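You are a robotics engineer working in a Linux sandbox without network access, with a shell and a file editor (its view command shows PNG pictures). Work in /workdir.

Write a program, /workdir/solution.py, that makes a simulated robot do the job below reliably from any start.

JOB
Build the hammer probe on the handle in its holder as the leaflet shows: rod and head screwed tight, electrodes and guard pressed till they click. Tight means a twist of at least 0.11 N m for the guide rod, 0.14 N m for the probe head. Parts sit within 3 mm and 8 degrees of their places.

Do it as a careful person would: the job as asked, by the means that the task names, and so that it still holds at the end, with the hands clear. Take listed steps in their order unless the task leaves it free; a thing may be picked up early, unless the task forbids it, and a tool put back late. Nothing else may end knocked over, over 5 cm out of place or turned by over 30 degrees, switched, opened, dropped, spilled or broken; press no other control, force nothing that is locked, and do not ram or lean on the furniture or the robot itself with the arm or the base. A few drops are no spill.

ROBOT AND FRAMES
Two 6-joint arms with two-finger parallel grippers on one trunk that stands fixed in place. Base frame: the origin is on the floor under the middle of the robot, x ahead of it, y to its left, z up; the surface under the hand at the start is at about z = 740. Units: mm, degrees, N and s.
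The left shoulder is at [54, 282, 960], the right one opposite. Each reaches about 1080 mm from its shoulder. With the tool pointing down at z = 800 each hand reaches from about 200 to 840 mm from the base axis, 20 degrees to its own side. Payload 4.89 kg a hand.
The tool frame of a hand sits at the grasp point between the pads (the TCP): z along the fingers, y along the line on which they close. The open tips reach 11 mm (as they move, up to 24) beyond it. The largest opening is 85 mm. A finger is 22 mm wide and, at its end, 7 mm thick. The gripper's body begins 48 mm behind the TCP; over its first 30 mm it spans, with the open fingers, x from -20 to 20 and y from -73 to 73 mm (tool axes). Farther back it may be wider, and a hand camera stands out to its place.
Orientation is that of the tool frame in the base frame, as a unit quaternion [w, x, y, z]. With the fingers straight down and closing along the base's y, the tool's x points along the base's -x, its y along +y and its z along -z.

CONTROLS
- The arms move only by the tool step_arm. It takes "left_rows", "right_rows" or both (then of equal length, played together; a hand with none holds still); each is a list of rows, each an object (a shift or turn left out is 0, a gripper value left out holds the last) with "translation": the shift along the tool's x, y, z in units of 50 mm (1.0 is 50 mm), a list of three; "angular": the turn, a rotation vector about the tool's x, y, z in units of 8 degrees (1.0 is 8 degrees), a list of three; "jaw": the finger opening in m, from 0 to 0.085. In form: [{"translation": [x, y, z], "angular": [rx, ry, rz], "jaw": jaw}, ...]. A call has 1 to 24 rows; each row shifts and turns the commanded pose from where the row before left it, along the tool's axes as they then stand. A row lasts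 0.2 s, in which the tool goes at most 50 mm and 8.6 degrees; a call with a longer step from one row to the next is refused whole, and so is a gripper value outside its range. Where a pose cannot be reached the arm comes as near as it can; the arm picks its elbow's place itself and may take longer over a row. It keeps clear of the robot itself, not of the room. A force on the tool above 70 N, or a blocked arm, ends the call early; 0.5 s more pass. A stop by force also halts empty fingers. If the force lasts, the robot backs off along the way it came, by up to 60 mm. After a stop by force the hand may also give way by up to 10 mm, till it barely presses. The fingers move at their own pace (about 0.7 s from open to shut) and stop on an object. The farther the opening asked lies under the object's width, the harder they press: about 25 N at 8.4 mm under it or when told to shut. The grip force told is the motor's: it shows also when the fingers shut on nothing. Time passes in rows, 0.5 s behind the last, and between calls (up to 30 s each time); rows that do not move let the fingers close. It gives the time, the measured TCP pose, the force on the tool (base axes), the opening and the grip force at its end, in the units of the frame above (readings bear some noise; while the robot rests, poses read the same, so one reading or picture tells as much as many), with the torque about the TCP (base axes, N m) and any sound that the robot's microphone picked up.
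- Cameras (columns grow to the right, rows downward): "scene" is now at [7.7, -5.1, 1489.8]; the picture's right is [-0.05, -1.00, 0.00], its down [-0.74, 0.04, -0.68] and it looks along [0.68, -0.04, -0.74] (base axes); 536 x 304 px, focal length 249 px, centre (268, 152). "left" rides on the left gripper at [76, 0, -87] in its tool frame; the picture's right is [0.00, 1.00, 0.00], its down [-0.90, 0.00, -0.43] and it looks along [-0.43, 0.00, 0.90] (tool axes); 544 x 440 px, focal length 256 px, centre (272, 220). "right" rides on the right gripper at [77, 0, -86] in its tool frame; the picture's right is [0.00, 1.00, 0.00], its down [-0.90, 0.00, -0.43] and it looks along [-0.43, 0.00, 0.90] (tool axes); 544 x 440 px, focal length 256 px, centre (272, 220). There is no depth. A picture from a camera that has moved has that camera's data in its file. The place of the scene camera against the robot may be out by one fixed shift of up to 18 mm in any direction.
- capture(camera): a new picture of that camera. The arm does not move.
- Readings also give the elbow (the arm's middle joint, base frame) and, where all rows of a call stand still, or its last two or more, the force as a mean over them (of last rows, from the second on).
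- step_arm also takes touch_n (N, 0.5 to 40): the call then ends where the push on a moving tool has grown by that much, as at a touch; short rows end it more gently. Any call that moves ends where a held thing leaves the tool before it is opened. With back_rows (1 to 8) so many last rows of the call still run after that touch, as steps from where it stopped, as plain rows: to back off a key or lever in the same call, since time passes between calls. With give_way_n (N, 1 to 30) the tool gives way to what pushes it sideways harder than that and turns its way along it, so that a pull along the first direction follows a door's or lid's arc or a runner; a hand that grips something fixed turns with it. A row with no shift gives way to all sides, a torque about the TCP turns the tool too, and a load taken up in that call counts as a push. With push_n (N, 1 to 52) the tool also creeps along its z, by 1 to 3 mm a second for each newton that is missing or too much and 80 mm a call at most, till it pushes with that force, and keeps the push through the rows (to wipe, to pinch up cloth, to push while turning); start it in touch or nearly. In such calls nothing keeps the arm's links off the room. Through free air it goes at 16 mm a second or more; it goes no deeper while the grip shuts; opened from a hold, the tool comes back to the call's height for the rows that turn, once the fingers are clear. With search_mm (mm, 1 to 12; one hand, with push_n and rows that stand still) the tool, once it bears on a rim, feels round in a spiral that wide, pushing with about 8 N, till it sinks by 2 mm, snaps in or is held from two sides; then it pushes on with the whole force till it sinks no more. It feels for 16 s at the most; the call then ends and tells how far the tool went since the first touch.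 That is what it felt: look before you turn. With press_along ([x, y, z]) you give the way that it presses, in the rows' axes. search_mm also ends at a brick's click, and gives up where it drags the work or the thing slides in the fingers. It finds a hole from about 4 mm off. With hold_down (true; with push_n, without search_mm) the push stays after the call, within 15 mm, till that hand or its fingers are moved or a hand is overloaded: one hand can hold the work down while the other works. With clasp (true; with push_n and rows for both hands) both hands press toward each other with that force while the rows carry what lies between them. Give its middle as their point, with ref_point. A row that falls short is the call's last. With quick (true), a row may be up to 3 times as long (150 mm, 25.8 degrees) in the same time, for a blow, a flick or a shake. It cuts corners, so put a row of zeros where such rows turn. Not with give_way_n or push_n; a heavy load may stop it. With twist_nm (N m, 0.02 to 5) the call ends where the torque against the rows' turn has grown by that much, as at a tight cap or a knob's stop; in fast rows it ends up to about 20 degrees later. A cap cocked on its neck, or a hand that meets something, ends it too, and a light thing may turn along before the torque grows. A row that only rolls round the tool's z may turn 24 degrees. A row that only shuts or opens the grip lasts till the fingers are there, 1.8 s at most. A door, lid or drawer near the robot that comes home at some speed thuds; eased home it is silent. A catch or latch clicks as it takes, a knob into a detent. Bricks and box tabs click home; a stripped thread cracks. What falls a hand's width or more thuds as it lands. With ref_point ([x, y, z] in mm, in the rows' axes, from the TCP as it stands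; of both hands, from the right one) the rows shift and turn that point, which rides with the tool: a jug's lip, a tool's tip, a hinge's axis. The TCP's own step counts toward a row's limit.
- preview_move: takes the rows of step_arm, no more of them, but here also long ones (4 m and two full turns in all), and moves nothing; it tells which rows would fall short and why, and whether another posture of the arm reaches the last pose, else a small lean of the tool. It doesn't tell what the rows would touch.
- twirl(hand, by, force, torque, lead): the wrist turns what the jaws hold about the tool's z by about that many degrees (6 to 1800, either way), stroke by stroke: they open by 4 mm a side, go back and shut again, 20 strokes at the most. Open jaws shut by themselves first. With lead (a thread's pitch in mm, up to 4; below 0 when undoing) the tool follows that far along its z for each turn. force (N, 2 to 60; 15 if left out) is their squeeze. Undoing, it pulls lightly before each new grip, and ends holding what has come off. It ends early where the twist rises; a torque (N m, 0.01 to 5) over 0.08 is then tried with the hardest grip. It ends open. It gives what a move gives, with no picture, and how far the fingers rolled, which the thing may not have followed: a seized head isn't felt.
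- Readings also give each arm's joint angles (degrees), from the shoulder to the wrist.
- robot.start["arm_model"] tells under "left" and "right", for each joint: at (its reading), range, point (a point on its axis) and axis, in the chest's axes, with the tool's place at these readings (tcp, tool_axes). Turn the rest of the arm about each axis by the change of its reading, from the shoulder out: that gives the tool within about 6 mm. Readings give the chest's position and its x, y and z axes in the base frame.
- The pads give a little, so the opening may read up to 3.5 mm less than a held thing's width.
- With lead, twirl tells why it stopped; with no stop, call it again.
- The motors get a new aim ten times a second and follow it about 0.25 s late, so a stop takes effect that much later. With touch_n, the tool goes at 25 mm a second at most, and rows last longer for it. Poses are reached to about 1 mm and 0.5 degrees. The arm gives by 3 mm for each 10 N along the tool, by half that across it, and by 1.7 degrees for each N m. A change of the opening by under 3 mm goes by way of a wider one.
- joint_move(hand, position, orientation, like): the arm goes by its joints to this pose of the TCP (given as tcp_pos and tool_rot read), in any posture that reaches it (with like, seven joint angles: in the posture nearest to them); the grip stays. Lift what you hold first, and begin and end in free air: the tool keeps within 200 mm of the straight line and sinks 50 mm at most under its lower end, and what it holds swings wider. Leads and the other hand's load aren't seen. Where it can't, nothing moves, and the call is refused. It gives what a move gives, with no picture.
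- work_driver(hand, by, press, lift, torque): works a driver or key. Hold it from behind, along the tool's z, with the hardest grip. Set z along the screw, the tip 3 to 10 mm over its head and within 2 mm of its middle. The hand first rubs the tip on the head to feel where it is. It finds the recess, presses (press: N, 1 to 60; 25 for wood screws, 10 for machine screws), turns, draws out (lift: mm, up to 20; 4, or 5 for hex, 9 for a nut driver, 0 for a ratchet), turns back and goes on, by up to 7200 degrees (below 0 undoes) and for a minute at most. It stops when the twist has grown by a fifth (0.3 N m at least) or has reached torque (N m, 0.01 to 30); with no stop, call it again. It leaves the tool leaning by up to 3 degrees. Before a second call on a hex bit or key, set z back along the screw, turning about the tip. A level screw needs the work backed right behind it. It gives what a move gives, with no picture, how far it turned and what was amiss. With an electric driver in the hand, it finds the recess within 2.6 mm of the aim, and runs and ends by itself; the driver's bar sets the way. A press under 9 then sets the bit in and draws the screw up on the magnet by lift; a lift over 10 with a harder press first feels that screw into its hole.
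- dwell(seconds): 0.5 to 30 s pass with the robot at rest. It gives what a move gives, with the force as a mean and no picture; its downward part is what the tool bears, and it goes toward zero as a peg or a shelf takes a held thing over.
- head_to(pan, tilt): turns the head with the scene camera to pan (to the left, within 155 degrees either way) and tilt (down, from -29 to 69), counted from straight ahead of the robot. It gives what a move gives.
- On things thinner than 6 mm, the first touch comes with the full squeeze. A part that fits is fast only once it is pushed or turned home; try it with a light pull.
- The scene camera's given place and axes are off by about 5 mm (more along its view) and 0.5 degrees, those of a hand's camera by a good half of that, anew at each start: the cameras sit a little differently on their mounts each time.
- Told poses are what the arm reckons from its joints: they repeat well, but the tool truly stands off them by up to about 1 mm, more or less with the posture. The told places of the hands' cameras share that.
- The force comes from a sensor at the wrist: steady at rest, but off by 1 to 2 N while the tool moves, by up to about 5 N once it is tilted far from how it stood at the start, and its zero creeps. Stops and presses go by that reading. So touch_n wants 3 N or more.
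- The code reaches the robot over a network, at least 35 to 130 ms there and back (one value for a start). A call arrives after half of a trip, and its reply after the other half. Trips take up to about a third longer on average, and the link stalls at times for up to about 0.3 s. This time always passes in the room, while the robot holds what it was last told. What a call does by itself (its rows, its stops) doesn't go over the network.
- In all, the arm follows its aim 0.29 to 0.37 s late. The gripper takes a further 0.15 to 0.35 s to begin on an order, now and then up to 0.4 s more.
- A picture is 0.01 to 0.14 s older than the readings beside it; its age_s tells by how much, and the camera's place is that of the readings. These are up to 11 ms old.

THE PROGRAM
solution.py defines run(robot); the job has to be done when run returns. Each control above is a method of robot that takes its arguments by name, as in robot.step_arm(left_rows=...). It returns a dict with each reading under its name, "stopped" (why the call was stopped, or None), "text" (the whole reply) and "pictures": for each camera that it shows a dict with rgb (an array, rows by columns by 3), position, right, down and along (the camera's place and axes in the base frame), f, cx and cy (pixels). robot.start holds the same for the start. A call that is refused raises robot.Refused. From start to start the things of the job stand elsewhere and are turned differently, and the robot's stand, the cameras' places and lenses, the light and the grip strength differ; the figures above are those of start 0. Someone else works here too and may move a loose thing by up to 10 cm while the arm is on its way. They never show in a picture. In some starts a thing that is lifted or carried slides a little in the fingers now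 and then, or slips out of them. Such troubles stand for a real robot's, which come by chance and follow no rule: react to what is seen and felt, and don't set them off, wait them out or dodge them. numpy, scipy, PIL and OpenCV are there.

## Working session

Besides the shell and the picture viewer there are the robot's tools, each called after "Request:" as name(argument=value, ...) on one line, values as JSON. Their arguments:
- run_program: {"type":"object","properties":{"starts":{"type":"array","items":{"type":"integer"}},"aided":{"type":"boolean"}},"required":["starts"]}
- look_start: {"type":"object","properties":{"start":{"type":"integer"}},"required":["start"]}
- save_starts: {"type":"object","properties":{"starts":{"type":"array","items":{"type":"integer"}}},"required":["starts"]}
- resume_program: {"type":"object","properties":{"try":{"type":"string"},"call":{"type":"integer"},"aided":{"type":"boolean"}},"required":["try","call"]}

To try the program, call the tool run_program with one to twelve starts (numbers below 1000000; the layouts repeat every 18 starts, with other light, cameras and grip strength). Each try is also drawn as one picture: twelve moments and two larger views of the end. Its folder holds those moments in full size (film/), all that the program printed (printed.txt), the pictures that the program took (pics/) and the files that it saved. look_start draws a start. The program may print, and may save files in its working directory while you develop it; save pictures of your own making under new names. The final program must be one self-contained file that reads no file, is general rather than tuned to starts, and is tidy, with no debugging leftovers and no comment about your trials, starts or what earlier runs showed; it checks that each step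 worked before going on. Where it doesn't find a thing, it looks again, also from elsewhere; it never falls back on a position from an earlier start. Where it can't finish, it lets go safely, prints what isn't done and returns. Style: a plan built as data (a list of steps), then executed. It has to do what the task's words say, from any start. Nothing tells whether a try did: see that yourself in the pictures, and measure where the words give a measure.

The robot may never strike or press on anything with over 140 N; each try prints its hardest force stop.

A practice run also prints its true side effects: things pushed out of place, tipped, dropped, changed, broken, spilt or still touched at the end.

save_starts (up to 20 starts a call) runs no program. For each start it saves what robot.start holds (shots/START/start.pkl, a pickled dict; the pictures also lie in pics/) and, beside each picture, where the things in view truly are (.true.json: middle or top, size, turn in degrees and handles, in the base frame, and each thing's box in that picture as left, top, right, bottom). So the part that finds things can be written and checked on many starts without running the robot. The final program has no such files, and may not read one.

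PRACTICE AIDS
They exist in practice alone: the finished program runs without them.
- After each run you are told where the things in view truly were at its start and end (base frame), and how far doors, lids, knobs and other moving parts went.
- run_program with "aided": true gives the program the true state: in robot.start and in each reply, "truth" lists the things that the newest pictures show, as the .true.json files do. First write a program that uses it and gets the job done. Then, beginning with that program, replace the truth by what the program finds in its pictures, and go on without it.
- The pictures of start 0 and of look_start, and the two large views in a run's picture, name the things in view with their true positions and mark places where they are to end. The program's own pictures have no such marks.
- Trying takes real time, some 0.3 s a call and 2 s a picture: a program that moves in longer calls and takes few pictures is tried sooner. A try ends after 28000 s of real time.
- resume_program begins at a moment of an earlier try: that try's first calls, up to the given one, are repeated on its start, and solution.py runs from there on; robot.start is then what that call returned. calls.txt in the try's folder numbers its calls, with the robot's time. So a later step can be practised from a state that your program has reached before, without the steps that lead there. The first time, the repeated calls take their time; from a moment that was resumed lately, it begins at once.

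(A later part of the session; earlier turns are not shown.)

```bash
cd /workdir; cat src/20_vision.py
```

```text
# ------------------------------------------------------------------------------------------ vision

RAY_STEPS = np.geomspace(0.8, 260, 44)
COMPASS = np.transpose([turn(heading * Z)[:2, 0] for heading in range(0, 360, 45)])
# Ranges of log(red / green), log(green / blue) and log(green / the picture's usual green).
COLOURS = {'red': ((0.62, 9), (-9, 0.4), (-9, 9)),
           'orange': ((0.42, 1.2), (0.35, 9), (-9, 9)),
           'yellow': ((0, 0.45), (0.58, 9), (-9, 9)),
           'brown': ((0.19, 0.5), (0.05, 0.6), (-1.3, -0.2)),
           'black': ((-9, 0.4), (-9, 0.5), (-9, -0.65))}


@cache
def circles(shape):
    """Points and tangents on all circles of the shape."""
    found = {(x, z, r) for x, low, high, *radii in shape.tubes for z in (low, high) for r in radii if r}
    points, tangents = [], []
    for x, z, r in sorted(found.union(shape.rings)):
        turns = np.linspace(0, 2 * np.pi, int(np.clip(2.5 * r, 10, 56)), endpoint=False)[:, None]
        points.append(x * X + z * Z + r * (np.cos(turns) * X + np.sin(turns) * Y))
        tangents.append(np.cos(turns) * Y - np.sin(turns) * X)
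    return np.concatenate(points), np.concatenate(tangents)


def outline(shape, eye):
    """Points and tangents on the shape's edges and flanks that can be seen from the eye."""
    points, tangents = ([part] for part in circles(shape))
    for x, low, high, radius, _ in shape.tubes:
        heading = np.arctan2(eye[1], eye[0] - x)
        spread = np.arccos(radius / max(np.hypot(eye[1], eye[0] - x), radius))
        seen_length = (high - low) * np.sin(np.radians(angle(eye - low * Z, Z)))
        heights = np.linspace(low, high, 2 + int(seen_length / 2.2))[1:-1, None]
        for side in (heading - spread, heading + spread):
            points.append(x * X + heights * Z + radius * (np.cos(side) * X + np.sin(side) * Y))
            tangents.append(np.ones_like(heights) * Z)
    points, tangents = np.concatenate(points), np.concatenate(tangents)
    steps = RAY_STEPS[RAY_STEPS < shape.height + 2 * shape.radius]
    px, py, pz = (points[:, None] + steps[:, None] * unit(eye - points)[:, None]).astype(np.float32).transpose(2, 0, 1)
    hidden = np.zeros(px.shape, bool)
    for x, low, high, radius, bore in shape.tubes:
        out = (px - x) ** 2 + py ** 2
        hidden |= (pz > low + 0.05) & (pz < high - 0.05) & (out < (radius - 0.15) ** 2) & (out > 1.03 * bore ** 2)
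    seen = ~hidden.any(axis=1)
    return points[seen], tangents[seen]


class View:
    """A picture from a hand's camera."""

    def __init__(self, picture, arm):
        self.arm = arm
        self.told = shift(picture['position'])
        self.told[:3, :3] = np.transpose([picture['right'], picture['down'], picture['along']])
        self.focal, self.centre = picture['f'], np.array([picture['cx'], picture['cy']]) - 0.5
        rgb = cv2.GaussianBlur(picture['rgb'].astype(np.float32), (0, 0), 0.6)
        rgb *= 140 / np.median(rgb[:len(rgb) // 2, :, 1])
        self.image = cv2.transform(rgb, np.float32([[0.35, 0.45, 0.2], [1, -1, 0], [0.4, 0.4, -0.8]]))
        self.tones = cv2.transform(np.log((rgb + 6) / 146), np.float32([[1, -1, 0], [0, 1, -1], [0, 1, 0]]))
        slopes = cv2.Sobel(self.image, -1, 1, 0) + 1j * cv2.Sobel(self.image, -1, 0, 1)
        grain = (slopes ** 2).sum(axis=2) / ((np.abs(slopes) ** 2).sum(axis=2) + 2000)
        self.grain = cv2.GaussianBlur(np.dstack([grain.real, grain.imag]), (0, 0), 0.7)  # edges' doubled headings
        self.screens = np.zeros((0, 5))  # the way to each ball that hides things, its width and range

    def behind(self, balls):
        """The same view, without what these balls hide."""
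        places = apply(inv(self.pose), balls[:, :3])
        ranges = norm(places, axis=1)
        widths = np.arcsin(np.minimum((balls[:, 3] + 1) / ranges, 1))
        shown = (ranges > balls[:, 3] + 10) & (np.radians(angle(places, Z)) - widths < 1)
        view = copy.copy(self)
        view.screens = np.vstack([self.screens, np.column_stack([unit(places), np.cos(widths), ranges])[shown]])
        return view

    @property
    def pose(self):
        return self.told @ self.arm.mount

    @property
    def eye(self):
        return self.pose[:3, 3]

    def pixels(self, points):
        """Where points of the camera's frame lie in the picture."""
        return self.centre + self.focal * points[..., :2] / np.maximum(points[..., 2:], 1)

    def sees(self, points):
        """Which points of the camera's frame are in the picture and not behind the robot."""
        hidden = ((unit(points) @ self.screens[:, :3].T > self.screens[:, 3])
                  & (norm(points, axis=-1, keepdims=True) > self.screens[:, 4]))
        return (np.abs(self.pixels(points) - self.centre) < self.centre - 3).all(axis=-1) & ~hidden.any(axis=-1)

    def sample(self, image, pixels, method=cv2.INTER_LINEAR):
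        return cv2.remap(image, pixels.astype(np.float32), None, method, borderMode=cv2.BORDER_REPLICATE)

    def likeness(self, points, colour):
        """For a grid of points, how much each looks like the colour (0 to 1), and whether it is seen.
        Steel has no colour of its own; it is told by its glints."""
        points = apply(inv(self.pose), points)
        if colour == 'steel':
            detail = norm(self.image - cv2.GaussianBlur(self.image, (0, 0), 3), axis=2)
            share = self.sample(cv2.blur(np.minimum(detail / 30, 1), (3, 3)), self.pixels(points))
        else:
            tones = self.sample(self.tones, self.pixels(points))
            low, high = np.transpose(COLOURS[colour])
            share = np.clip(0.5 + np.minimum(tones - low, high - tones) / 0.1, 0, 1).prod(axis=-1)
        seen = self.sees(points)
        return share * seen, seen

    def edges(self, pixels, normals, reach):
        """How far along its normal the likeliest edge lies from each pixel, and how clear it is (0 to 1)."""
        steps = np.arange(-reach - 1, reach + 1.1, 0.5)
        centres = pixels[:, None] + steps[:, None] * normals[:, None]
        sideways = normals[:, None, ::-1] * (1, -1)
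        before, middle, after = (self.sample(self.image, centres + s * sideways, cv2.INTER_CUBIC) for s in (-1, 0, 1))
        profile = (before + middle + after) / 3
        across = norm(profile[:, 2:] - profile[:, :-2], axis=2)
        along = norm(after - before, axis=2)[:, 2:-2] / 2
        left, peak, right = across[:, :-2], across[:, 1:-1], across[:, 2:]
        strength = np.where((peak >= left) & (peak > right), np.maximum(peak - 1.5 * along - 1, 0), 0)
        clear = strength / (strength + 5)
        pick = np.arange(len(pixels)), np.argmax(np.sqrt(clear * np.sqrt(peak)) * np.exp(-(steps[2:-2] / reach) ** 2), axis=1)
        fine = 0.25 * (left[pick] - right[pick]) / np.minimum(left[pick] - 2 * peak[pick] + right[pick], -1e-3)
        return steps[2:-2][pick[1]] + np.clip(fine, -0.25, 0.25), clear[pick]


def project(view, model, pose):
    """The points on a model's edges that the view sees, with the model at a pose in the camera's frame,
    and the edges' normals in the picture."""
    points, tangents = model(inv(pose)[:3, 3])
    seen = view.sees(apply(pose, points))
    points, tangents = points[seen], tangents[seen]
    ways = view.pixels(apply(pose, points + 0.1 * tangents)) - view.pixels(apply(pose, points))
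    return points, unit(ways)[:, ::-1] * (1, -1)


def sweep(body, views, span):
    """The body moved level, by up to the span, to where the views' edges run most like its own, and how well they do."""
    steps = np.linspace(-span, span, 17)
    moves = np.array([(x, y, 0) for x in steps for y in steps])
    total, count = np.zeros(len(moves)), 10
    for view in views:
        pose = inv(view.pose) @ body.pose
        points, normals = (array[::2] for array in project(view, partial(outline, body.shape), pose))
        if len(points):
            grain = view.sample(view.grain, view.pixels(apply(pose, points) + (moves @ view.pose[:3, :3])[:, None]))
            doubled = (normals @ (1, 1j)) ** 2
            total += grain[..., 0] @ doubled.real + grain[..., 1] @ doubled.imag
            count += len(points)
    return Body(body.shape, shift(moves[total.argmax()]) @ body.pose), total.max() / count


def fit(views, model, place, spread, reaches):
    """Find the numbers x, near zero by their spread, for which a model's edges lie on those of the views.

    place(x, view) is the model's pose in the camera's frame. Gives x and the share of edges that were met.
    """
    spread = np.asarray(spread, float)
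    x = np.zeros(len(spread))
    for reach in reaches:
        slopes, offsets, weights = [], [], []
        for view in views:
            pose = place(x, view)
            points, normals = project(view, model, pose)
            pixels = view.pixels(apply(pose, points))
            offset, clear = view.edges(pixels, normals, reach) if len(points) else np.zeros((2, 0))
            moved = [view.pixels(apply(place(x + nudge, view), points)) for nudge in 0.05 * np.eye(len(x))]
            slopes.append(np.sum((moved - pixels) * normals, axis=2).T / 0.05)
            offsets.append(offset)
            weights.append(clear)
        slope, offset, clear = map(np.concatenate, (slopes, offsets, weights))
        step = np.zeros(len(x))
        for scale in reach * np.array([1, 0.6, 0.4, 0.3, 0.3]):
            weighted = slope.T * clear / (1 + ((offset - slope @ step) / scale) ** 2) ** 2 / 2
            step = np.linalg.solve(weighted @ slope + np.diag(spread ** -2), weighted @ offset - x / spread ** 2)
        x += step
    return x, np.sum(clear * np.exp(-((offset - slope @ step) / 0.9) ** 2)) / (len(clear) + 10)


def motion(x):
    return shift(x[:3]) @ turn(x[3:6])


def refine(body, views, spread=(8, 8, 8, 15, 15, 15), reaches=(6, 4, 3, 2, 2), frame=None):
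    """The body at the pose that the views show, and how well it fits. The spread is along and about
    the axes of the frame, or else of the body's middle."""
    frame = body.pose @ shift(Z * body.shape.height / 2) if frame is None else frame
    frames, rest = {view: inv(view.pose) @ frame for view in views}, inv(frame) @ body.pose
    x, score = fit(views, partial(outline, body.shape), lambda x, view: frames[view] @ motion(x) @ rest, spread, reaches)
    return Body(body.shape, frame @ motion(x) @ rest), score


def weakest(body, views):
    """The share of the body's edges that the views show on its two least clear sides, out of eight."""
    total, count = 0, 1
    for view in views:
        pose = inv(view.pose) @ body.pose
        points, normals = project(view, partial(outline, body.shape), pose)
        if len(points):
            pixels = view.pixels(apply(pose, points))
            offset, clear = view.edges(pixels, normals, 2)
            outward = np.sum((pixels - view.pixels(apply(inv(view.pose), body.middle))) * normals, axis=1)
            sides = (normals * np.sign(outward)[:, None]) @ COMPASS > 0.7
            shares = (clear * np.exp(-(offset / 0.9) ** 2)) @ sides / (sides.sum(axis=0) + 3)
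            total, count = total + len(points) * np.sort(shares)[:2].mean(), count + len(points)
    return total / count


def coloured(body, views):
    """The share of the body's bulk that shows its colour."""
    _, low, high, radius, _ = body.shape.bulk
    ring = np.array([turn(heading * Z)[:3, 0] for heading in range(0, 360, 30)]) * 0.7 * radius
    points = apply(body.pose, ring + np.linspace(low, high, 7)[1:-1, None, None] * Z)
    share, seen = np.sum([view.likeness(points, body.shape.colour) for view in views], axis=(0, 2, 3))
    return share / max(seen, 1)


def calibrate(arm, views, body):
    """Find where the arm's camera truly sits, from views of an upright body from several sides."""
    def place(x, view):
        return inv(view.pose @ motion(x)) @ shift(x[6:]) @ body.pose

    x, score = fit(views, partial(outline, body.shape), place, (3, 3, 3, 0.4, 0.4, 0.4, 4, 4, 4), (9, 7, 5, 3, 2, 2, 2))
    arm.mount = arm.mount @ motion(x)
    return Body(body.shape, shift(x[6:]) @ body.pose), score
```

```bash
cd /workdir; dev/py dev/rec.py 026/62:332:inspect:3:70 026/62:351:inspect:3:70 026/62:354:confirm:3:70; ls runs/026_start62/ runs/026_start62/film | head -40
```

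```text
runs/026_start62/:
calls.txt
film
film.png
pics
printed.txt
rec.pkl
solution.py
trace.txt

runs/026_start62/film:
00_0s.png
01_22s.png
02_59s.png
03_91s.png
04_140s.png
05_178s.png
06_256s.png
07_317s.png
08_440s.png
09_541s.png
10_710s.png
11_777s.png
```

View /tmp/m.png

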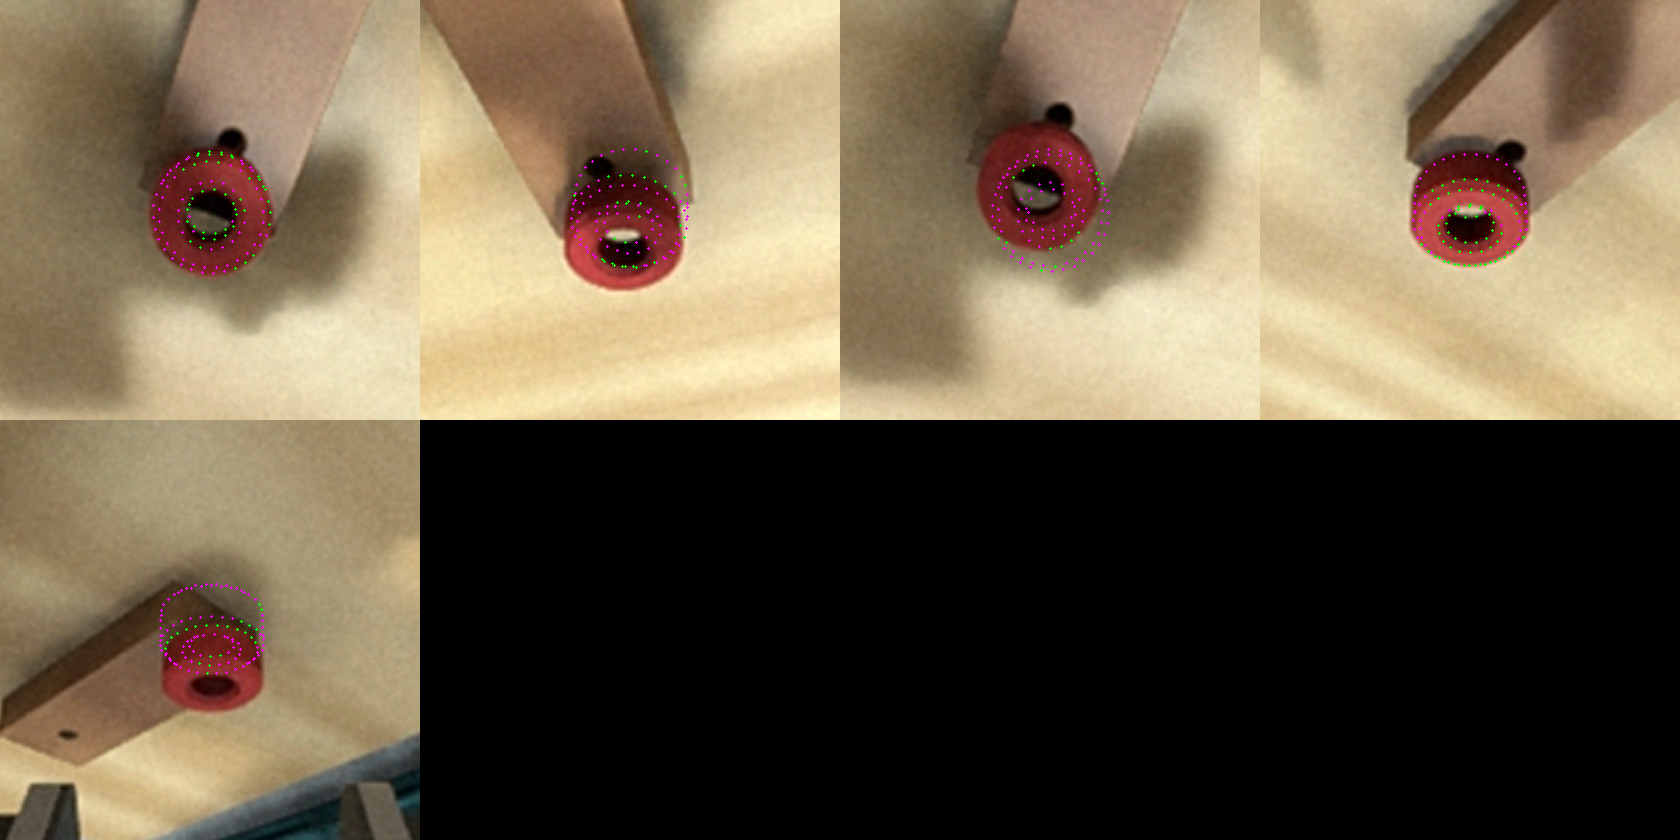

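```bash
cd /workdir; cat runs/026_start63/printed.txt; awk '$1>=560 && $1<=600' runs/026_start63/trace.txt | cut -c1-170 | head -70
```

```text
[49] FAULT guide rod [-80.  71. 171.]
[51] Setback (screw the guide rod into the handle): the guide rod slipped out of the left hand
undo guide rod 0.19 0.22 0.20 0.20 0.14
[253] Setback (slide the weight onto the rod): the slide weight slipped out of the left hand
[284] Setback (slide the weight onto the rod): the slide weight slipped out of the left hand
[355] FAULT buffer [  1.   0. 230.]
[357] Setback (slide the second buffer onto the rod): the buffer slipped out of the right hand
[385] Setback (screw the probe head onto the rod): the probe head has moved
[413] Setback (screw the probe head onto the rod): the probe head slipped out of the right hand
[441] FAULT probe head [  60. -129.   26.]
[445] Setback (screw the probe head onto the rod): the probe head slipped out of the right hand
undo probe head 0.18 0.19 0.20 0.16 0.15
[586] Setback (press the first electrode into the head): there is no free way for the left arm
[586] Setback (press the first electrode into the head): there is no free way for the left arm
sim 1191 real 2317 cpu 65 calls 681
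560 1001    r 9   p [685.3, -63.0, 1067.8] F [1.5, -0.7, 0.7] Tz 0.03 oF [0.6, 1.0, -0.5] 0.0 gap 64.3 0.0 
562 1004    r 6   p [635.8, -44.0, 1040.3] F [2.5, -1.2, 2.7] Tz 0.09 oF [0.7, 1.2, -0.1] -0.01 gap 64.3 0.0 
563 1004 refine sight_probe probe [561, 563] score 0.40 moved [-0.3, -0.1, -0.2] 1.0 err[-0.8, -0.6, -0.1] tilt 0/0 yaw -0/-91.0
563 1004 refine examine probe head [561, 563] merit 0.39 err[-0.2, -0.6, -0.3] tilt 1/0 yaw 156/-24.0
563 1004 >> Done: screw the probe head onto the rod
563 1004 ===== press the first electrode into the head
563 1004 inspect 
564 1006    r 8   p [516.7, -145.5, 870.4] F [1.9, 0.3, 1.8] Tz -0.05 oF [0.2, 1.8, -0.6] -0.01 gap 64.3 0.0 
566 1009    r 7   p [543.3, -186.6, 862.2] F [0.0, 0.4, -0.3] Tz 0.01 oF [0.4, 2.0, -0.7] -0.01 gap 64.3 0.1 
567 1009 best_fit electrode [565, 567] merit 0.41 err[-1.6, 0.0, 1.1] tilt 4/0 yaw 0/-130.0
567 1009 take ('right', 'electrode', 17.5, 0, np.int64(0), 9)
568 1011    r 1  jaw 30.0 p [543.3, -186.6, 862.2] F [0.5, 0.1, -0.2] Tz 0.01 oF [0.3, 2.3, -0.7] -0.01 gap 29.6 0.2 
569 1012    r 4   p [517.9, -144.6, 861.3] F [1.2, -0.1, 0.2] Tz 0.01 oF [0.6, 1.6, -0.8] -0.02 gap 29.6 0.0 
570 1012 refine confirm electrode [570] score 0.31 moved [0.3, -0.2, -0.4] 0.5 err[-1.3, -0.2, 0.8] tilt 4/0 yaw 0/-130.0
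570 1012 refine confirm electrode [565, 567, 570] score 0.34 moved [0.1, -0.1, -0.0] 0.3 err[-1.5, -0.0, 1.1] tilt 4/0 yaw 0/-130.0
571 1014    r 3   p [519.1, -147.1, 826.3] F [1.2, 0.3, 0.9] Tz 0.01 oF [0.2, 1.6, -0.8] 0.0 gap 29.6 0.2 
572 1017    r 9 {'touch_n': 7}  p [521.3, -149.4, 786.2] F [0.5, 0.2, 0.5] Tz 0.02 oF [0.2, 1.9, -1.0] 0.0 gap 29.6 0.1 
573 1017 refine confirm electrode [573] score 0.34 moved [0.4, -0.5, -0.4] 0.7 err[-1.1, -0.5, 0.7] tilt 4/0 yaw 0/-130.0
573 1017 refine confirm electrode [565, 567, 570, 573] score 0.35 moved [0.1, -0.0, -0.1] 0.5 err[-1.4, -0.1, 1.0] tilt 4/0 yaw 0/-130.0
574 1018    r 1  jaw 2.0 p [521.3, -149.4, 786.2] F [0.7, -0.1, 0.8] Tz 0.03 oF [0.2, 1.9, -0.7] 0.0 gap 12.0 32.7 
575 1020    r 4   p [521.0, -149.4, 801.4] F [0.6, -0.1, -0.2] Tz 0.0 oF [0.4, 1.7, -0.1] 0.0 gap 12.0 32.1 
576 1022    r 5   p [521.0, -149.4, 866.3] F [0.8, -0.3, 0.0] Tz 0.02 oF [0.3, 1.4, -0.1] 0.01 gap 12.0 32.4 
577 1024    r 9   p [636.0, -88.1, 1015.3] F [0.6, -0.1, -0.5] Tz 0.01 oF [-0.3, 2.1, -0.8] 0.01 gap 12.0 32.8 
578 1026    r 5   p [720.6, -77.1, 1035.7] F [0.4, -0.4, -0.2] Tz 0.01 oF [-0.2, 1.4, -0.6] 0.0 gap 12.0 32.5 
578 1026 watch 
579 1030    l 15   p [577.7, -71.4, 1068.9] F [-1.0, 1.1, -2.1] Tz -0.18 oF [0.6, -0.1, -0.4] 0.02 gap 54.4 0.0 
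580 1032    l 4   p [621.8, -111.6, 1064.1] F [-1.9, 0.7, -1.8] Tz -0.18 oF [0.5, -0.3, -0.4] 0.01 gap 54.4 0.1 
581 1033    r 2   p [720.8, -75.8, 1034.3] F [0.7, -0.5, -0.1] Tz 0.02 oF [-1.3, 1.1, -2.0] -0.19 gap 12.0 32.6 
583 1033 refine sight_load electrode [582, 583] score 0.24 moved [-0.3, -0.2, -0.1] 0.9 err[-0.9, 0.2, -0.0] tilt 1/4 yaw 6/-125.0
583 1033 refine sight_load electrode [582, 583] score 0.31 moved [-0.0, -0.8, -0.2] 0.2 err[-0.3, -0.8, -0.1] tilt 6/4 yaw 6/-125.0
583 1033 refine sight_load electrode [582, 583] score 0.21 moved [-0.3, -0.3, -0.4] 0.2 err[-1.2, 0.6, -0.3] tilt 6/4 yaw 6/-125.0
583 1033 refine sight_load electrode [582, 583] score 0.11 moved [-0.4, 0.3, 0.4] 0.9 err[-1.0, 0.7, -5.5] tilt 1/4 yaw 6/-125.0
583 1033 refine sight_load electrode [582, 583] score 0.17 moved [-0.5, 0.5, 0.6] 1.4 err[-1.2, 0.8, -11.3] tilt 2/4 yaw 6/-125.0
583 1033 refine sight_probe probe [582, 583] score 0.43 moved [0.4, 0.2, 0.8] 0.8 err[0.5, -0.2, 0.7] tilt 0/0 yaw -24/-91.0
584 1035    r 3   p [717.6, -73.6, 1019.6] F [1.2, -0.1, 0.5] Tz 0.02 oF [-1.2, 1.0, -1.8] -0.18 gap 12.0 32.6 
586 1035 refine sight_load electrode [585, 586] score 0.31 moved [-0.2, -0.0, 0.3] 0.5 err[-0.5, -0.6, 0.6] tilt 1/2 yaw 6/-124.0
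586 1035 refine sight_load electrode [585, 586] score 0.29 moved [-0.0, -0.3, 0.2] 2.7 err[0.0, -1.3, 0.5] tilt 3/2 yaw 6/-124.0
586 1035 refine sight_load electrode [585, 586] score 0.32 moved [-0.2, -0.1, 0.2] 0.9 err[-0.7, -0.3, 0.5] tilt 5/2 yaw 6/-124.0
586 1035 refine sight_load electrode [585, 586] score 0.16 moved [-0.4, 0.3, -0.4] 0.7 err[-0.2, -0.8, -6.0] tilt 1/2 yaw 6/-124.0
586 1035 refine sight_load electrode [585, 586] score 0.15 moved [0.5, -0.8, -1.3] 0.6 err[1.1, -2.3, -12.9] tilt 1/2 yaw 6/-124.0
586 1035 refine sight_probe probe [585, 586] score 0.41 moved [-0.0, 0.1, 0.0] 0.1 err[0.5, -0.0, 0.7] tilt 0/0 yaw -24/-91.0
586 1035 >> Setback (press the first electrode into the head): there is no free way for the left arm
586 1035 stand_back 
586 1035 >> Setback (press the first electrode into the head): there is no free way for the left arm
586 1035 stand_back 
587 1040    l 4   p [595.6, -70.9, 1092.1] F [-0.7, -0.1, -2.6] Tz -0.04 oF [1.2, 0.0, 0.3] 0.02 gap 54.4 0.0 
588 1042    l 8   p [531.0, 120.9, 1093.9] F [-0.4, 1.1, -0.5] Tz -0.07 oF [1.1, 0.3, 0.5] 0.02 gap 54.4 0.1 
589 1045    l 9   p [480.3, 380.1, 1029.5] F [0.8, 1.5, 0.1] Tz 0.0 oF [0.9, -0.1, 0.3] 0.01 gap 54.4 0.0 
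590 1047    r 4 {'touch_n': 12}  p [717.6, -73.1, 1027.7] F [0.7, 0.2, 0.1] Tz 0.0 oF [0.5, 1.4, -0.3] 0.0 gap 12.0 32.1 
591 1048    r 1   p [717.5, -73.2, 1035.0] F [0.6, -0.2, -0.3] Tz 0.01 oF [0.5, 1.4, -0.3] -0.01 gap 12.0 32.7 
591 1048 ===== press the first electrode into the head
592 1049    r 3   p [717.6, -74.5, 1034.9] F [0.7, 0.0, -0.1] Tz 0.03 oF [0.4, 1.4, -0.3] 0.0 gap 12.0 32.9 
592 1049 watch 
593 1052    l 8   p [580.7, 185.5, 1059.0] F [-0.1, 2.2, -0.3] Tz -0.11 oF [1.1, -0.1, 0.3] 0.0 gap 54.4 0.0 
594 1054    l 9   p [610.5, -74.4, 1072.3] F [-0.9, 1.8, -1.7] Tz -0.26 oF [1.2, 0.0, 0.2] 0.02 gap 54.4 0.0 
595 1056    l 3   p [621.6, -110.9, 1064.2] F [-1.5, 1.3, -2.0] Tz -0.23 oF [1.3, -0.1, 0.1] 0.01 gap 54.4 0.0 
596 1057    r 2   p [718.5, -74.0, 1035.1] F [1.3, -0.1, 0.1] Tz 0.01 oF [-1.7, 1.2, -1.8] -0.22 gap 12.0 32.8 
598 1057 refine sight_load electrode [597, 598] score 0.33 moved [0.1, -0.3, -0.3] 0.4 err[-0.7, -0.3, -0.2] tilt 0/1 yaw 6/-124.0
598 1057 refine sight_load electrode [597, 598] score 0.31 moved [0.3, -0.6, -0.5] 2.7 err[-0.2, -1.0, -0.4] tilt 3/1 yaw 6/-124.0
598 1057 refine sight_load electrode [597, 598] score 0.30 moved [-0.2, 0.1, -0.3] 0.8 err[-1.3, 0.5, -0.2] tilt 5/1 yaw 6/-124.0
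598 1057 refine sight_load electrode [597, 598] score 0.16 moved [-0.2, 0.1, 1.1] 0.6 err[-0.6, -0.3, -4.8] tilt 1/1 yaw 6/-124.0
598 1057 refine sight_load electrode [597, 598] score 0.17 moved [0.0, -0.1, -1.7] 0.0 err[-0.1, -1.0, -13.5] tilt 0/1 yaw 6/-124.0
598 1057 refine sight_probe probe [597, 598] score 0.42 moved [0.1, -0.2, -0.2] 0.1 err[0.6, -0.3, 0.6] tilt 0/0 yaw -24/-91.0
599 1059    r 3   p [717.3, -73.9, 1020.1] F [1.3, 0.0, 1.0] Tz 0.02 oF [-1.8, 1.1, -1.9] -0.21 gap 12.0 32.2 
```

```bash
cd /workdir; cat runs/026_start67/printed.txt; awk '$1>=660 && $1<=840' runs/026_start67/trace.txt | grep -E "found (elec|guard)|best_fit|>>|FAULT|take|heard" | cut -c1-150 | head -70
```

```text
[63] FAULT guide rod [-21.   3. 165.]
[65] Setback (screw the guide rod into the handle): the guide rod slipped out of the right hand
[107] Setback (screw the guide rod into the handle): the guide rod is not where it was
[153] Setback (screw the guide rod into the handle): neither hand can get at the guide rod
[198] Setback (screw the guide rod into the handle): neither hand can get at the guide rod
undo guide rod 0.20 0.20 0.21 0.22 0.27
[472] Setback (screw the probe head onto the rod): the probe head is not where it was
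[511] FAULT probe head [-210.   59.   39.]
[513] Setback (screw the probe head onto the rod): the probe head slipped out of the left hand
undo probe head 0.21 0.19 0.21 0.20 0.18
[651] FAULT electrode [-58.  44.  73.]
[653] Setback (press the first electrode into the head): the electrode slipped out of the left hand
[709] Setback (press the second electrode into the head): neither hand can get at the electrode
[738] Setback (press the second electrode into the head): neither hand can get at the electrode
[758] Setback (press the second electrode into the head): neither hand can get at the electrode
[778] Setback (press the second electrode into the head): neither hand can get at the electrode
[798] Setback (press the second electrode into the head): neither hand can get at the electrode
[818] Setback (press the second electrode into the head): neither hand can get at the electrode
[837] Setback (press the second electrode into the head): neither hand can get at the electrode
[858] Setback (press the second electrode into the head): the electrode has moved
[860] Not done: press the second electrode into the head
[860] Not done: press the guard onto the head
sim 1642 real 3016 cpu 240 calls 860
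670 1223 found guard [591.6, -195.2, 777.3] err[-0.4, -1.2, 0.3] tilt 1/0 yaw -0/-15.0
670 1223 found electrode [583.2, -159.2, 755.4] err[-0.8, -0.2, 0.4] tilt 88/90 yaw -2/82.0
670 1223 found electrode [641.6, 31.2, 754.8] err[0.6, -0.8, -0.2] tilt 90/90 yaw 162/-132.0
676 1235 best_fit electrode [673, 676] merit 0.29 err[-0.3, 0.7, -0.0] tilt 88/90 yaw 140/-132.0
676 1235 take ('left', 'electrode', 22, -75, np.int64(0), 9)
697 1270    l 9 {'touch_n': 4}  p [730.9, 4.5, 986.7] F [-1.7, 1.7, 0.9] Tz 0.33 oF [0.2, -0.3, 0.3] 0.0 gap 11.6 21.4 stopped in row 9 (left hand): t
704 1283 >> Done: press the first electrode into the head
709 1289 best_fit electrode [706, 709] merit 0.57 err[0.0, -0.5, 0.7] tilt 89/90 yaw 1/82.0
709 1289 >> Setback (press the second electrode into the head): neither hand can get at the electrode
724 1324 found guard [591.7, -195.0, 776.5] err[-0.3, -1.0, -0.5] tilt 0/0 yaw 0/-15.0
734 1343 found guard [591.7, -194.9, 777.0] err[-0.3, -0.9, 0.0] tilt 0/0 yaw 0/-15.0
734 1343 found electrode [583.9, -156.1, 758.4] err[-0.1, 2.9, 3.4] tilt 81/90 yaw 1/82.0
738 1352 best_fit electrode [736, 738] merit 0.61 err[-0.1, -0.6, 1.1] tilt 89/90 yaw -11/82.0
738 1352 >> Setback (press the second electrode into the head): neither hand can get at the electrode
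753 1390 found guard [591.3, -195.3, 777.0] err[-0.7, -1.3, 0.0] tilt 1/0 yaw 0/-15.0
753 1390 found electrode [583.7, -159.2, 755.6] err[-0.3, -0.2, 0.6] tilt 86/90 yaw -2/82.0
758 1399 best_fit electrode [755, 758] merit 0.66 err[0.1, -0.9, 0.4] tilt 89/90 yaw -5/82.0
758 1399 >> Setback (press the second electrode into the head): neither hand can get at the electrode
773 1437 found guard [591.9, -195.2, 777.0] err[-0.1, -1.2, -0.0] tilt 0/0 yaw 0/-15.0
773 1437 found electrode [583.3, -160.0, 754.7] err[-137.7, -146.0, -227.3] tilt 92/0 yaw 164/26.0
778 1447 best_fit electrode [775, 778] merit 0.42 err[0.4, -0.5, 0.2] tilt 89/90 yaw -11/82.0
778 1447 >> Setback (press the second electrode into the head): neither hand can get at the electrode
793 1484 found guard [591.2, -194.8, 776.8] err[-0.8, -0.8, -0.2] tilt 0/0 yaw 0/-15.0
793 1484 found electrode [583.4, -159.7, 754.4] err[-0.6, -0.7, -0.6] tilt 87/90 yaw -3/82.0
798 1493 best_fit electrode [795, 798] merit 0.54 err[0.2, -0.6, 0.6] tilt 88/90 yaw -1/82.0
798 1493 >> Setback (press the second electrode into the head): neither hand can get at the electrode
813 1528 found guard [591.9, -195.3, 777.4] err[-0.1, -1.3, 0.4] tilt 1/0 yaw -0/-15.0
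813 1528 found electrode [583.9, -159.3, 755.5] err[-0.1, -0.3, 0.5] tilt 89/90 yaw -3/82.0
818 1538 best_fit electrode [815, 818] merit 0.55 err[-0.1, -0.6, 0.9] tilt 90/90 yaw 166/82.0
818 1538 >> Setback (press the second electrode into the head): neither hand can get at the electrode
833 1578 found guard [591.8, -195.2, 777.3] err[-0.2, -1.2, 0.3] tilt 0/0 yaw -0/-15.0
833 1578 found electrode [583.9, -159.2, 755.3] err[-0.1, -0.2, 0.3] tilt 88/90 yaw -3/82.0
837 1587 best_fit electrode [835, 837] merit 0.54 err[-0.1, -0.6, 1.0] tilt 89/90 yaw -8/82.0
837 1587 >> Setback (press the second electrode into the head): neither hand can get at the electrode
```

```bash
cd /workdir; awk '$1>=640 && $1<=745' runs/026_start67/trace.txt | grep -v "refine" | cut -c1-130 | awk '$1<=655 || $1>=704' | head -80; dev/py dev/rec.py 026/67:709:inspect:3:70 026/67:837:inspect:3:70
```

```text
641 1178    l 10   p [643.9, 22.9, 853.0] F [-0.3, -0.6, 0.5] Tz -0.03 oF [-0.2, -0.2, 0.0] -0.02 gap 64.0 0.0 
642 1178 best_fit electrode [640, 642] merit 0.40 err[-0.9, 0.5, -0.5] tilt 89/90 yaw 134/-131.0
642 1178 take ('left', 'electrode', 22, -75, np.int64(0), 9)
643 1180    l 1  jaw 30.0 p [643.9, 22.9, 853.0] F [-0.4, -0.5, 0.2] Tz -0.03 oF [-0.3, -0.7, -0.2] -0.03 gap 30.0 0.1 
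644 1183    l 8   p [633.6, 38.4, 847.7] F [0.3, -0.1, 0.3] Tz -0.06 oF [0.0, -0.2, 0.3] -0.01 gap 30.0 0.1 
646 1184    l 3   p [640.4, 33.1, 813.9] F [-0.3, 0.0, 0.6] Tz -0.04 oF [-0.5, -0.1, 0.1] -0.01 gap 30.0 0.0 
647 1187    l 9 {'touch_n': 7}  p [648.0, 25.9, 775.2] F [-0.1, 0.2, 0.6] Tz -0.03 oF [-0.1, -0.6, 0.2] 0.0 gap 30.0 0.0 
649 1188    l 1  jaw 2.0 p [648.0, 26.0, 775.1] F [-0.2, -0.1, 0.5] Tz -0.02 oF [-0.1, -0.5, 0.2] 0.0 gap 11.9 20.3 
650 1190    l 4   p [648.1, 26.1, 790.1] F [-0.2, -0.1, 0.2] Tz -0.04 oF [0.2, -0.2, 0.0] -0.01 gap 11.9 19.9 
651 1191    l 4   p [648.2, 26.1, 842.6] F [0.2, -0.3, 0.1] Tz -0.04 oF [-0.2, -0.5, 0.3] -0.01 gap 11.9 19.9 
651 1191 FAULT electrode
652 1193    l 1  jaw 18.0 p [648.3, 26.1, 842.6] F [0.2, -0.2, -0.1] Tz -0.03 oF [-0.5, -0.4, 0.0] -0.02 gap 18.2 0.1 
653 1194    l 1  jaw 2.0 p [648.3, 26.2, 842.6] F [0.0, -0.3, 0.3] Tz -0.03 oF [0.0, -0.4, 0.3] -0.01 gap 1.7 0.0 
653 1194 >> Setback (press the first electrode into the head): the electrode slipped out of the left hand
653 1194 stand_back 
653 1194 let_go 
654 1196    l 1  jaw 30.0 p [648.3, 26.2, 842.6] F [-0.1, 0.1, -0.1] Tz -0.04 oF [-0.3, -0.3, 0.2] -0.01 gap 29.7 0.0 
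655 1198    l 7   p [633.4, 38.6, 914.8] F [0.4, -0.3, -0.1] Tz -0.04 oF [-0.6, -0.5, 0.2] -0.01 gap 29.7 0.0 
704 1283 >> Done: press the first electrode into the head
704 1283 ===== press the second electrode into the head
704 1283 inspect 
705 1286    r 9   p [575.6, -162.6, 853.2] F [0.3, 0.0, 0.4] Tz 0.01 oF [-0.1, 0.4, -0.1] -0.03 gap 54.5 0.1 
707 1288    r 5   p [629.6, -138.2, 869.5] F [-0.3, -1.0, -0.2] Tz 0.02 oF [-0.1, 0.2, -0.3] -0.01 gap 54.5 0.0 
708 1289    r 5   p [624.1, -159.2, 845.4] F [-0.2, -0.2, 0.2] Tz 0.0 oF [0.4, 0.1, 0.1] -0.01 gap 54.5 0.1 
709 1289 best_fit electrode [706, 709] merit 0.57 err[0.0, -0.5, 0.7] tilt 89/90 yaw 1/82.0
709 1289 >> Setback (press the second electrode into the head): neither hand can get at the electrode
709 1289 stand_back 
710 1302    r 10   p [479.5, -379.3, 1030.1] F [0.0, -0.3, 0.2] Tz -0.01 oF [0.4, 0.0, 0.1] -0.02 gap 54.5 0.1 
710 1302 ===== press the second electrode into the head
710 1302 examine 
711 1305    r 12   p [673.6, -71.0, 1085.3] F [-0.9, 0.3, -0.9] Tz -0.13 oF [0.6, -0.1, -0.5] -0.01 gap 54.5 0.0 
713 1308    r 8   p [650.7, -43.4, 1086.4] F [0.4, 0.6, 0.1] Tz -0.06 oF [0.3, 0.0, 0.0] -0.01 gap 54.5 0.1 
714 1308 survey 
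715 1311    r 12   p [479.1, -380.1, 1030.2] F [0.2, -0.4, -0.2] Tz -0.01 oF [0.4, 0.1, -0.1] -0.02 gap 54.5 0.0 
716 1314    l 8   p [515.5, 171.1, 1026.4] F [-0.2, 0.2, 0.0] Tz -0.05 oF [-0.3, -0.4, 0.0] -0.01 gap 30.0 0.0 
718 1316    l 7   p [717.4, 178.5, 1027.4] F [-0.4, 0.0, 0.1] Tz -0.03 oF [-0.2, -0.9, 0.0] 0.0 gap 30.0 0.0 
720 1319    l 10   p [480.1, 379.9, 1028.6] F [0.8, 0.1, -0.1] Tz -0.02 oF [0.2, -0.4, 0.2] -0.01 gap 30.0 0.1 
721 1321    r 10   p [544.8, -235.8, 1025.4] F [-0.3, -0.8, 0.0] Tz 0.0 oF [0.8, 0.2, 0.1] -0.03 gap 54.5 0.0 
723 1324    r 8   p [770.0, -252.7, 1026.1] F [-0.5, -0.1, 0.0] Tz -0.03 oF [0.3, -0.1, 0.1] -0.02 gap 54.5 0.0 
724 1324 found guard [591.7, -195.0, 776.5] err[-0.3, -1.0, -0.5] tilt 0/0 yaw 0/-15.0
724 1324 missing ['electrode']
725 1330    r 10   p [479.2, -379.8, 1028.4] F [0.2, -0.3, 0.3] Tz -0.02 oF [0.4, 0.1, -0.2] -0.01 gap 54.5 0.0 
726 1332    l 9   p [536.7, 138.7, 1024.9] F [0.1, 0.2, 0.4] Tz -0.05 oF [0.0, -0.5, -0.1] 0.01 gap 30.0 0.1 
728 1335    l 9   p [804.7, 109.5, 1026.0] F [-0.3, 0.1, 0.5] Tz -0.02 oF [0.1, -0.3, 0.4] -0.02 gap 30.0 0.0 
730 1338    l 13   p [479.6, 379.5, 1028.4] F [0.8, 0.3, 0.4] Tz -0.03 oF [-0.3, -0.1, 0.0] -0.02 gap 30.0 0.1 
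731 1341    r 10   p [534.0, -209.1, 1025.9] F [-0.2, -0.5, -0.2] Tz -0.02 oF [0.5, 0.1, 0.3] -0.01 gap 54.5 0.1 
733 1343    r 6   p [697.9, -227.1, 1025.9] F [-0.8, 0.3, -0.3] Tz -0.04 oF [0.2, 0.1, 0.3] 0.0 gap 54.5 0.0 
734 1343 found guard [591.7, -194.9, 777.0] err[-0.3, -0.9, 0.0] tilt 0/0 yaw 0/-15.0
734 1343 found electrode [583.9, -156.1, 758.4] err[-0.1, 2.9, 3.4] tilt 81/90 yaw 1/82.0
734 1343 missing []
734 1343 inspect 
735 1349    r 8   p [599.1, -150.3, 857.2] F [0.4, -0.3, 0.2] Tz 0.01 oF [-0.2, -0.2, 0.0] -0.02 gap 54.5 0.0 
737 1352    r 10   p [576.6, -150.0, 856.7] F [0.9, -0.4, 1.5] Tz -0.01 oF [0.2, 0.0, 0.1] -0.01 gap 54.5 0.1 
738 1352 best_fit electrode [736, 738] merit 0.61 err[-0.1, -0.6, 1.1] tilt 89/90 yaw -11/82.0
738 1352 >> Setback (press the second electrode into the head): neither hand can get at the electrode
738 1352 stand_back 
739 1368    r 10   p [479.4, -380.2, 1028.6] F [0.3, -0.2, -0.1] Tz -0.02 oF [0.1, 0.2, -0.2] -0.02 gap 54.5 0.1 
739 1368 ===== press the second electrode into the head
739 1368 examine 
740 1371    r 12   p [673.2, -70.8, 1086.6] F [-0.8, 0.2, -0.6] Tz -0.12 oF [0.2, 0.0, -0.1] -0.02 gap 54.5 0.1 
742 1374    r 8   p [650.9, -43.8, 1086.0] F [0.5, 0.8, 0.4] Tz -0.07 oF [0.2, 0.2, -0.2] -0.02 gap 54.5 0.0 
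743 1374 survey 
744 1377    r 12   p [480.1, -380.0, 1030.7] F [0.3, -0.2, -0.1] Tz -0.01 oF [0.1, 0.1, -0.4] -0.03 gap 54.5 0.1 
745 1379    l 8   p [521.7, 186.3, 1026.1] F [-0.1, 0.3, 0.4] Tz -0.05 oF [0.2, -0.2, 0.2] -0.01 gap 30.0 0.1 
```

View /tmp/m.png

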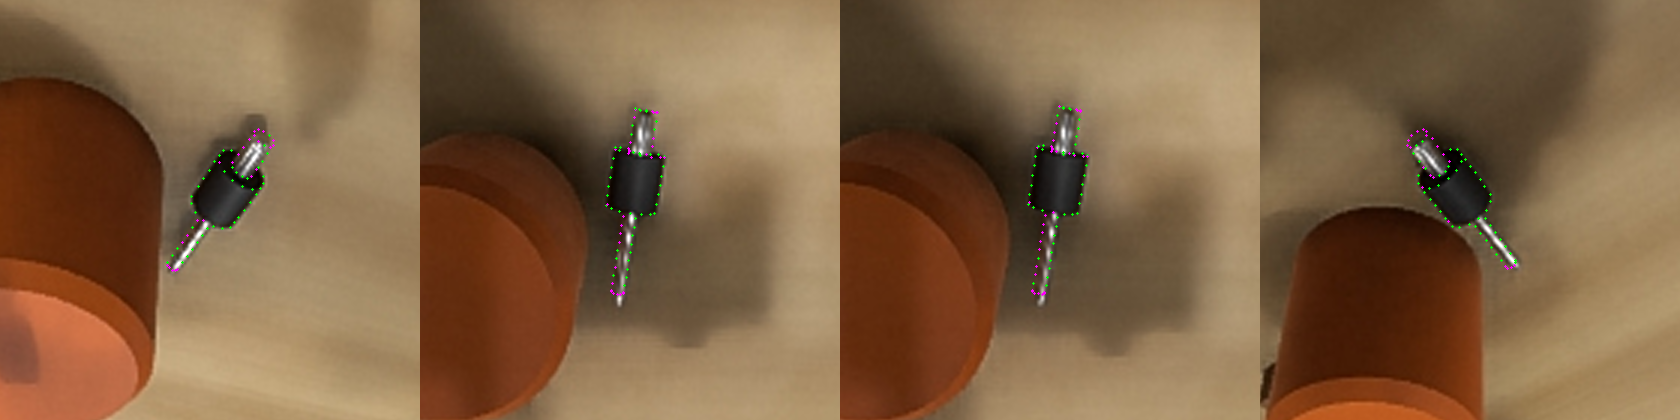

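```bash
cd /workdir; grep -E "found (elec|guard)" runs/026_start67/trace.txt | cut -c1-120 | head -24; grep -E "found (elec|guard)" runs/*_start13/trace.txt runs/*_start49/trace.txt runs/*_start31/trace.txt 2>/dev/null | cut -c1-140 | head; cat dev/t_plan.py
```

```text
35 51 found guard [598.1, -183.2, 777.2] err[0.1, -1.2, 0.2] tilt 0/0 yaw 0/-12.0
35 51 found electrode [626.5, -127.5, 771.2] err[-0.5, -1.5, 0.2] tilt 2/0 yaw 0/134.0
35 51 found electrode [672.5, 5.7, 771.2] err[0.5, -1.3, 0.2] tilt 2/0 yaw 0/-97.0
83 139 found guard [593.5, -194.5, 776.3] err[0.5, -0.5, -0.7] tilt 1/0 yaw -0/-16.0
83 139 found electrode [652.8, 22.3, 754.6] err[-0.2, -0.7, -0.4] tilt 90/90 yaw 154/-131.0
93 159 found guard [593.2, -195.2, 774.8] err[0.2, -1.2, -2.2] tilt 3/0 yaw -0/-16.0
93 159 found electrode [652.5, 22.9, 753.5] err[-0.5, -0.1, -1.5] tilt 92/90 yaw -39/-131.0
103 180 found guard [593.0, -194.5, 776.4] err[-0.0, -0.5, -0.6] tilt 1/0 yaw 0/-16.0
103 180 found electrode [653.0, 22.7, 754.3] err[0.0, -0.3, -0.7] tilt 89/90 yaw 141/-131.0
103 180 found electrode [562.3, -152.2, 756.5] err[-63.7, 22.8, 1.5] tilt 89/90 yaw -19/76.0
123 217 found guard [593.3, -194.5, 776.9] err[0.3, -0.5, -0.1] tilt 0/0 yaw 0/-16.0
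123 217 found electrode [652.8, 22.7, 754.4] err[-0.2, -0.3, -0.6] tilt 91/90 yaw -41/-131.0
133 237 found guard [592.8, -194.9, 778.2] err[-0.2, -0.9, 1.2] tilt 1/0 yaw -0/-16.0
133 237 found electrode [653.6, 22.0, 754.4] err[0.6, -1.0, -0.6] tilt 92/90 yaw -49/-131.0
143 258 found guard [593.5, -194.5, 777.6] err[0.5, -0.5, 0.6] tilt 0/0 yaw 0/-16.0
143 258 found electrode [653.8, 22.0, 754.6] err[0.8, -1.0, -0.4] tilt 91/90 yaw -50/-131.0
169 323 found guard [593.0, -194.7, 776.8] err[-0.0, -0.7, -0.2] tilt 1/0 yaw -0/-16.0
169 323 found electrode [652.9, 22.3, 754.8] err[-0.1, -0.7, -0.2] tilt 90/90 yaw -120/-131.0
179 342 found guard [593.0, -194.7, 776.8] err[-0.0, -0.7, -0.2] tilt 0/0 yaw 0/-16.0
179 342 found electrode [652.9, 22.3, 754.3] err[-0.1, -0.7, -0.7] tilt 90/90 yaw -51/-131.0
189 364 found guard [592.9, -194.7, 776.8] err[-0.1, -0.7, -0.2] tilt 0/0 yaw 0/-16.0
189 364 found electrode [653.8, 22.6, 753.4] err[0.8, -0.4, -1.6] tilt 92/90 yaw -53/-131.0
189 364 found electrode [528.3, -376.5, 746.5] err[-82.7, -207.5, -8.5] tilt 84/90 yaw -1/61.0
214 419 found guard [591.3, -195.3, 776.6] err[-0.7, -1.3, -0.4] tilt 1/0 yaw 0/-15.0
runs/022_start49/trace.txt:35 56 found guard [598.7, -182.9, 776.0] err[0.7, -0.9, -1.0] tilt 1/0 yaw -0/-12.0
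runs/022_start49/trace.txt:35 56 found electrode [671.9, 6.3, 770.8] err[-0.1, -0.7, -0.2] tilt 2/0 yaw 0/-97.0
runs/022_start49/trace.txt:35 56 found electrode [626.9, -127.6, 773.0] err[-0.1, -1.6, 2.0] tilt 2/0 yaw -0/134.0
runs/019_start31/trace.txt:36 56 found guard [599.1, -181.5, 777.0] err[1.1, 0.5, -0.0] tilt 0/0 yaw 0/-12.0
runs/019_start31/trace.txt:36 56 found electrode [627.5, -125.5, 772.5] err[0.5, 0.5, 1.5] tilt 1/0 yaw 0/134.0
runs/019_start31/trace.txt:36 56 found electrode [672.5, 7.4, 772.2] err[0.5, 0.4, 1.2] tilt 1/0 yaw 0/-97.0
runs/019_start31/trace.txt:153 290 found guard [599.2, -181.8, 776.6] err[1.2, 0.2, -0.4] tilt 0/0 yaw 0/-12.0
runs/019_start31/trace.txt:153 290 found electrode [672.3, 7.0, 772.2] err[0.3, 0.0, 1.2] tilt 1/0 yaw 0/-97.0
runs/019_start31/trace.txt:153 290 found electrode [627.5, -126.0, 772.4] err[0.5, -0.0, 1.4] tilt 0/0 yaw 0/134.0
import sys,time,json,traceback,numpy as np
import sol
from sol import *
from fake import Fake
from multiprocessing import Pool
SH={'buffer':BUFFER,'weight':WEIGHT,'head':HEAD,'electrode':ELECTRODE,'guard':GUARD,'rod':ROD}
LOG=[]
def world(cell,T,mod=None):
    H=[t for t in T if t['name']=='probe handle'][0]['centre']; cell.settle(shift((H[0],H[1],749))); L=[]
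    for t in T:
        s=SH.get(t['name'].split()[-1])
        if s is None: continue
        R=turn(90*X) if s is ROD else turn(Y*t['tilt']*np.sign(t['centre'][0]-H[0]))@turn(Z*t['yaw'])
        b=Body(s,shift(t['centre'])@R@shift(-Z*s.height/2))
        b.pose=shift(Z*max(0,cell.floor(b.middle)-b.lowest-1.5))@b.pose
        if all(norm(b.middle-o.middle)>8 for o in L): L.append(b)
    for s,n in((ELECTRODE,2),(BUFFER,2)):
        while sum(b.shape is s for b in L)<n: L.append(Body(s,cell.board@shift((-60,-120-40*len(L)%70,0))))
    if not any(b.shape is ROD for b in L): L.append(Body(ROD,cell.board@IN_CRADLES))
    return L
def patch(mod=None):
    def survey(cell,shapes):
        if cell.probe is None:
            cell.all=world(cell,cell.robot.start['truth'])
            if mod: mod(cell)
            cell.loose=list(cell.all); cell.calibrated=True
        else: raise SystemExit
        for a in cell.arms: a.park()
    sol.survey=survey
    sol.Cell.look=lambda c,a:type('V',(),dict(eye=apply(a.pose,CAMERA),behind=lambda s,b:s))()
    def inspect(cell,part):
        v=cell.observe(cell.nearest(part.middle),part.middle,CLOSE_SHOTS,without=[part])
        if len(v)<2: LOG.append('FEWVIEWS')
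        return v
    sol.inspect=inspect; sol.confirm=lambda *a:None; sol.sight_probe=lambda *a:None; sol.Arm.sight_load=lambda *a:None
    def shut(g,squeeze=None):
        g.arm.set_gap(g.width); 
        tag='%s:%s%s%s%s'%(g.shape.name.split()[-1][:3],g.arm.name[0],int(g.lean) or '','o'*bool(g.offset),'n'*(g.play<6))+('@%d'%g.height if g.height!=g.shape.grips[0][0] else '')
        if not LOG or LOG[-1]!=tag: LOG.append(tag)
    sol.Grasp.shut=shut
    def examine(cell,step):
        if cell.setbacks and cell.loose is None: raise SystemExit
        cell.fast=True
        cell.pending = step.room(cell)
        target = step.place(cell, step.seat + step.shape.height / 2)[:3, 3]
        if len(cell.observe(cell.nearest(target), target, ((200, (35, 60)), (200, (45, 75))), without=[cell.probe,cell.pending]))<2: LOG.append('FEWEXAM')
        return Body(step.shape,step.place(cell)@turn(Z*cell.random.uniform(0,360))),[]
    sol.examine=examine
    tw=iter(np.arange(10000)*0.05); sol.twists=lambda c,a:next(tw)*np.ones(2)
    class Snd(list):
        done=False
    ci=sol.Cell.__init__
    def init(c,r): ci(c,r); c.sounds=Snd()
    sol.Cell.__init__=init
    sol.Cell.latched=lambda c:True
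    rd=sol.Arm.reading
    sol.holds=lambda *a:True
    for n in('set_down','hand_over'):
        def w(*a,f=getattr(sol,n),n=n): LOG.append(n.upper()); return f(*a)
        setattr(sol,n,w)
    ct=sol.choose_tightening
    def ctw(*a): r=ct(*a); LOG.append('span%d'%r[2]); return r
    sol.choose_tightening=ctw
    wt=sol.watch
    def ww(c,a,*t):
        p=c.other(a).pose; wt(c,a,*t)
        if (p==c.other(a).pose).all(): LOG.append('NOWATCH')
    sol.watch=ww
    sol.print=lambda *a: a[0].startswith('Done') or LOG.append('\n  !! '+' '.join(a))
def one(s):
    LOG.clear(); r=Fake(s); t=time.process_time()
    try: run(r)
    except SystemExit: pass
    except Exception: LOG.append(traceback.format_exc())
    return '%d sim %d calls %d cpu %d '%(s,r.r['t'],r.calls,time.process_time()-t)+' '.join(LOG)
if __name__=='__main__':
    patch()
    with Pool(2) as p:
        for o in p.imap(one,[int(a) for a in sys.argv[1:]] or range(18)): print(o,flush=True)
```

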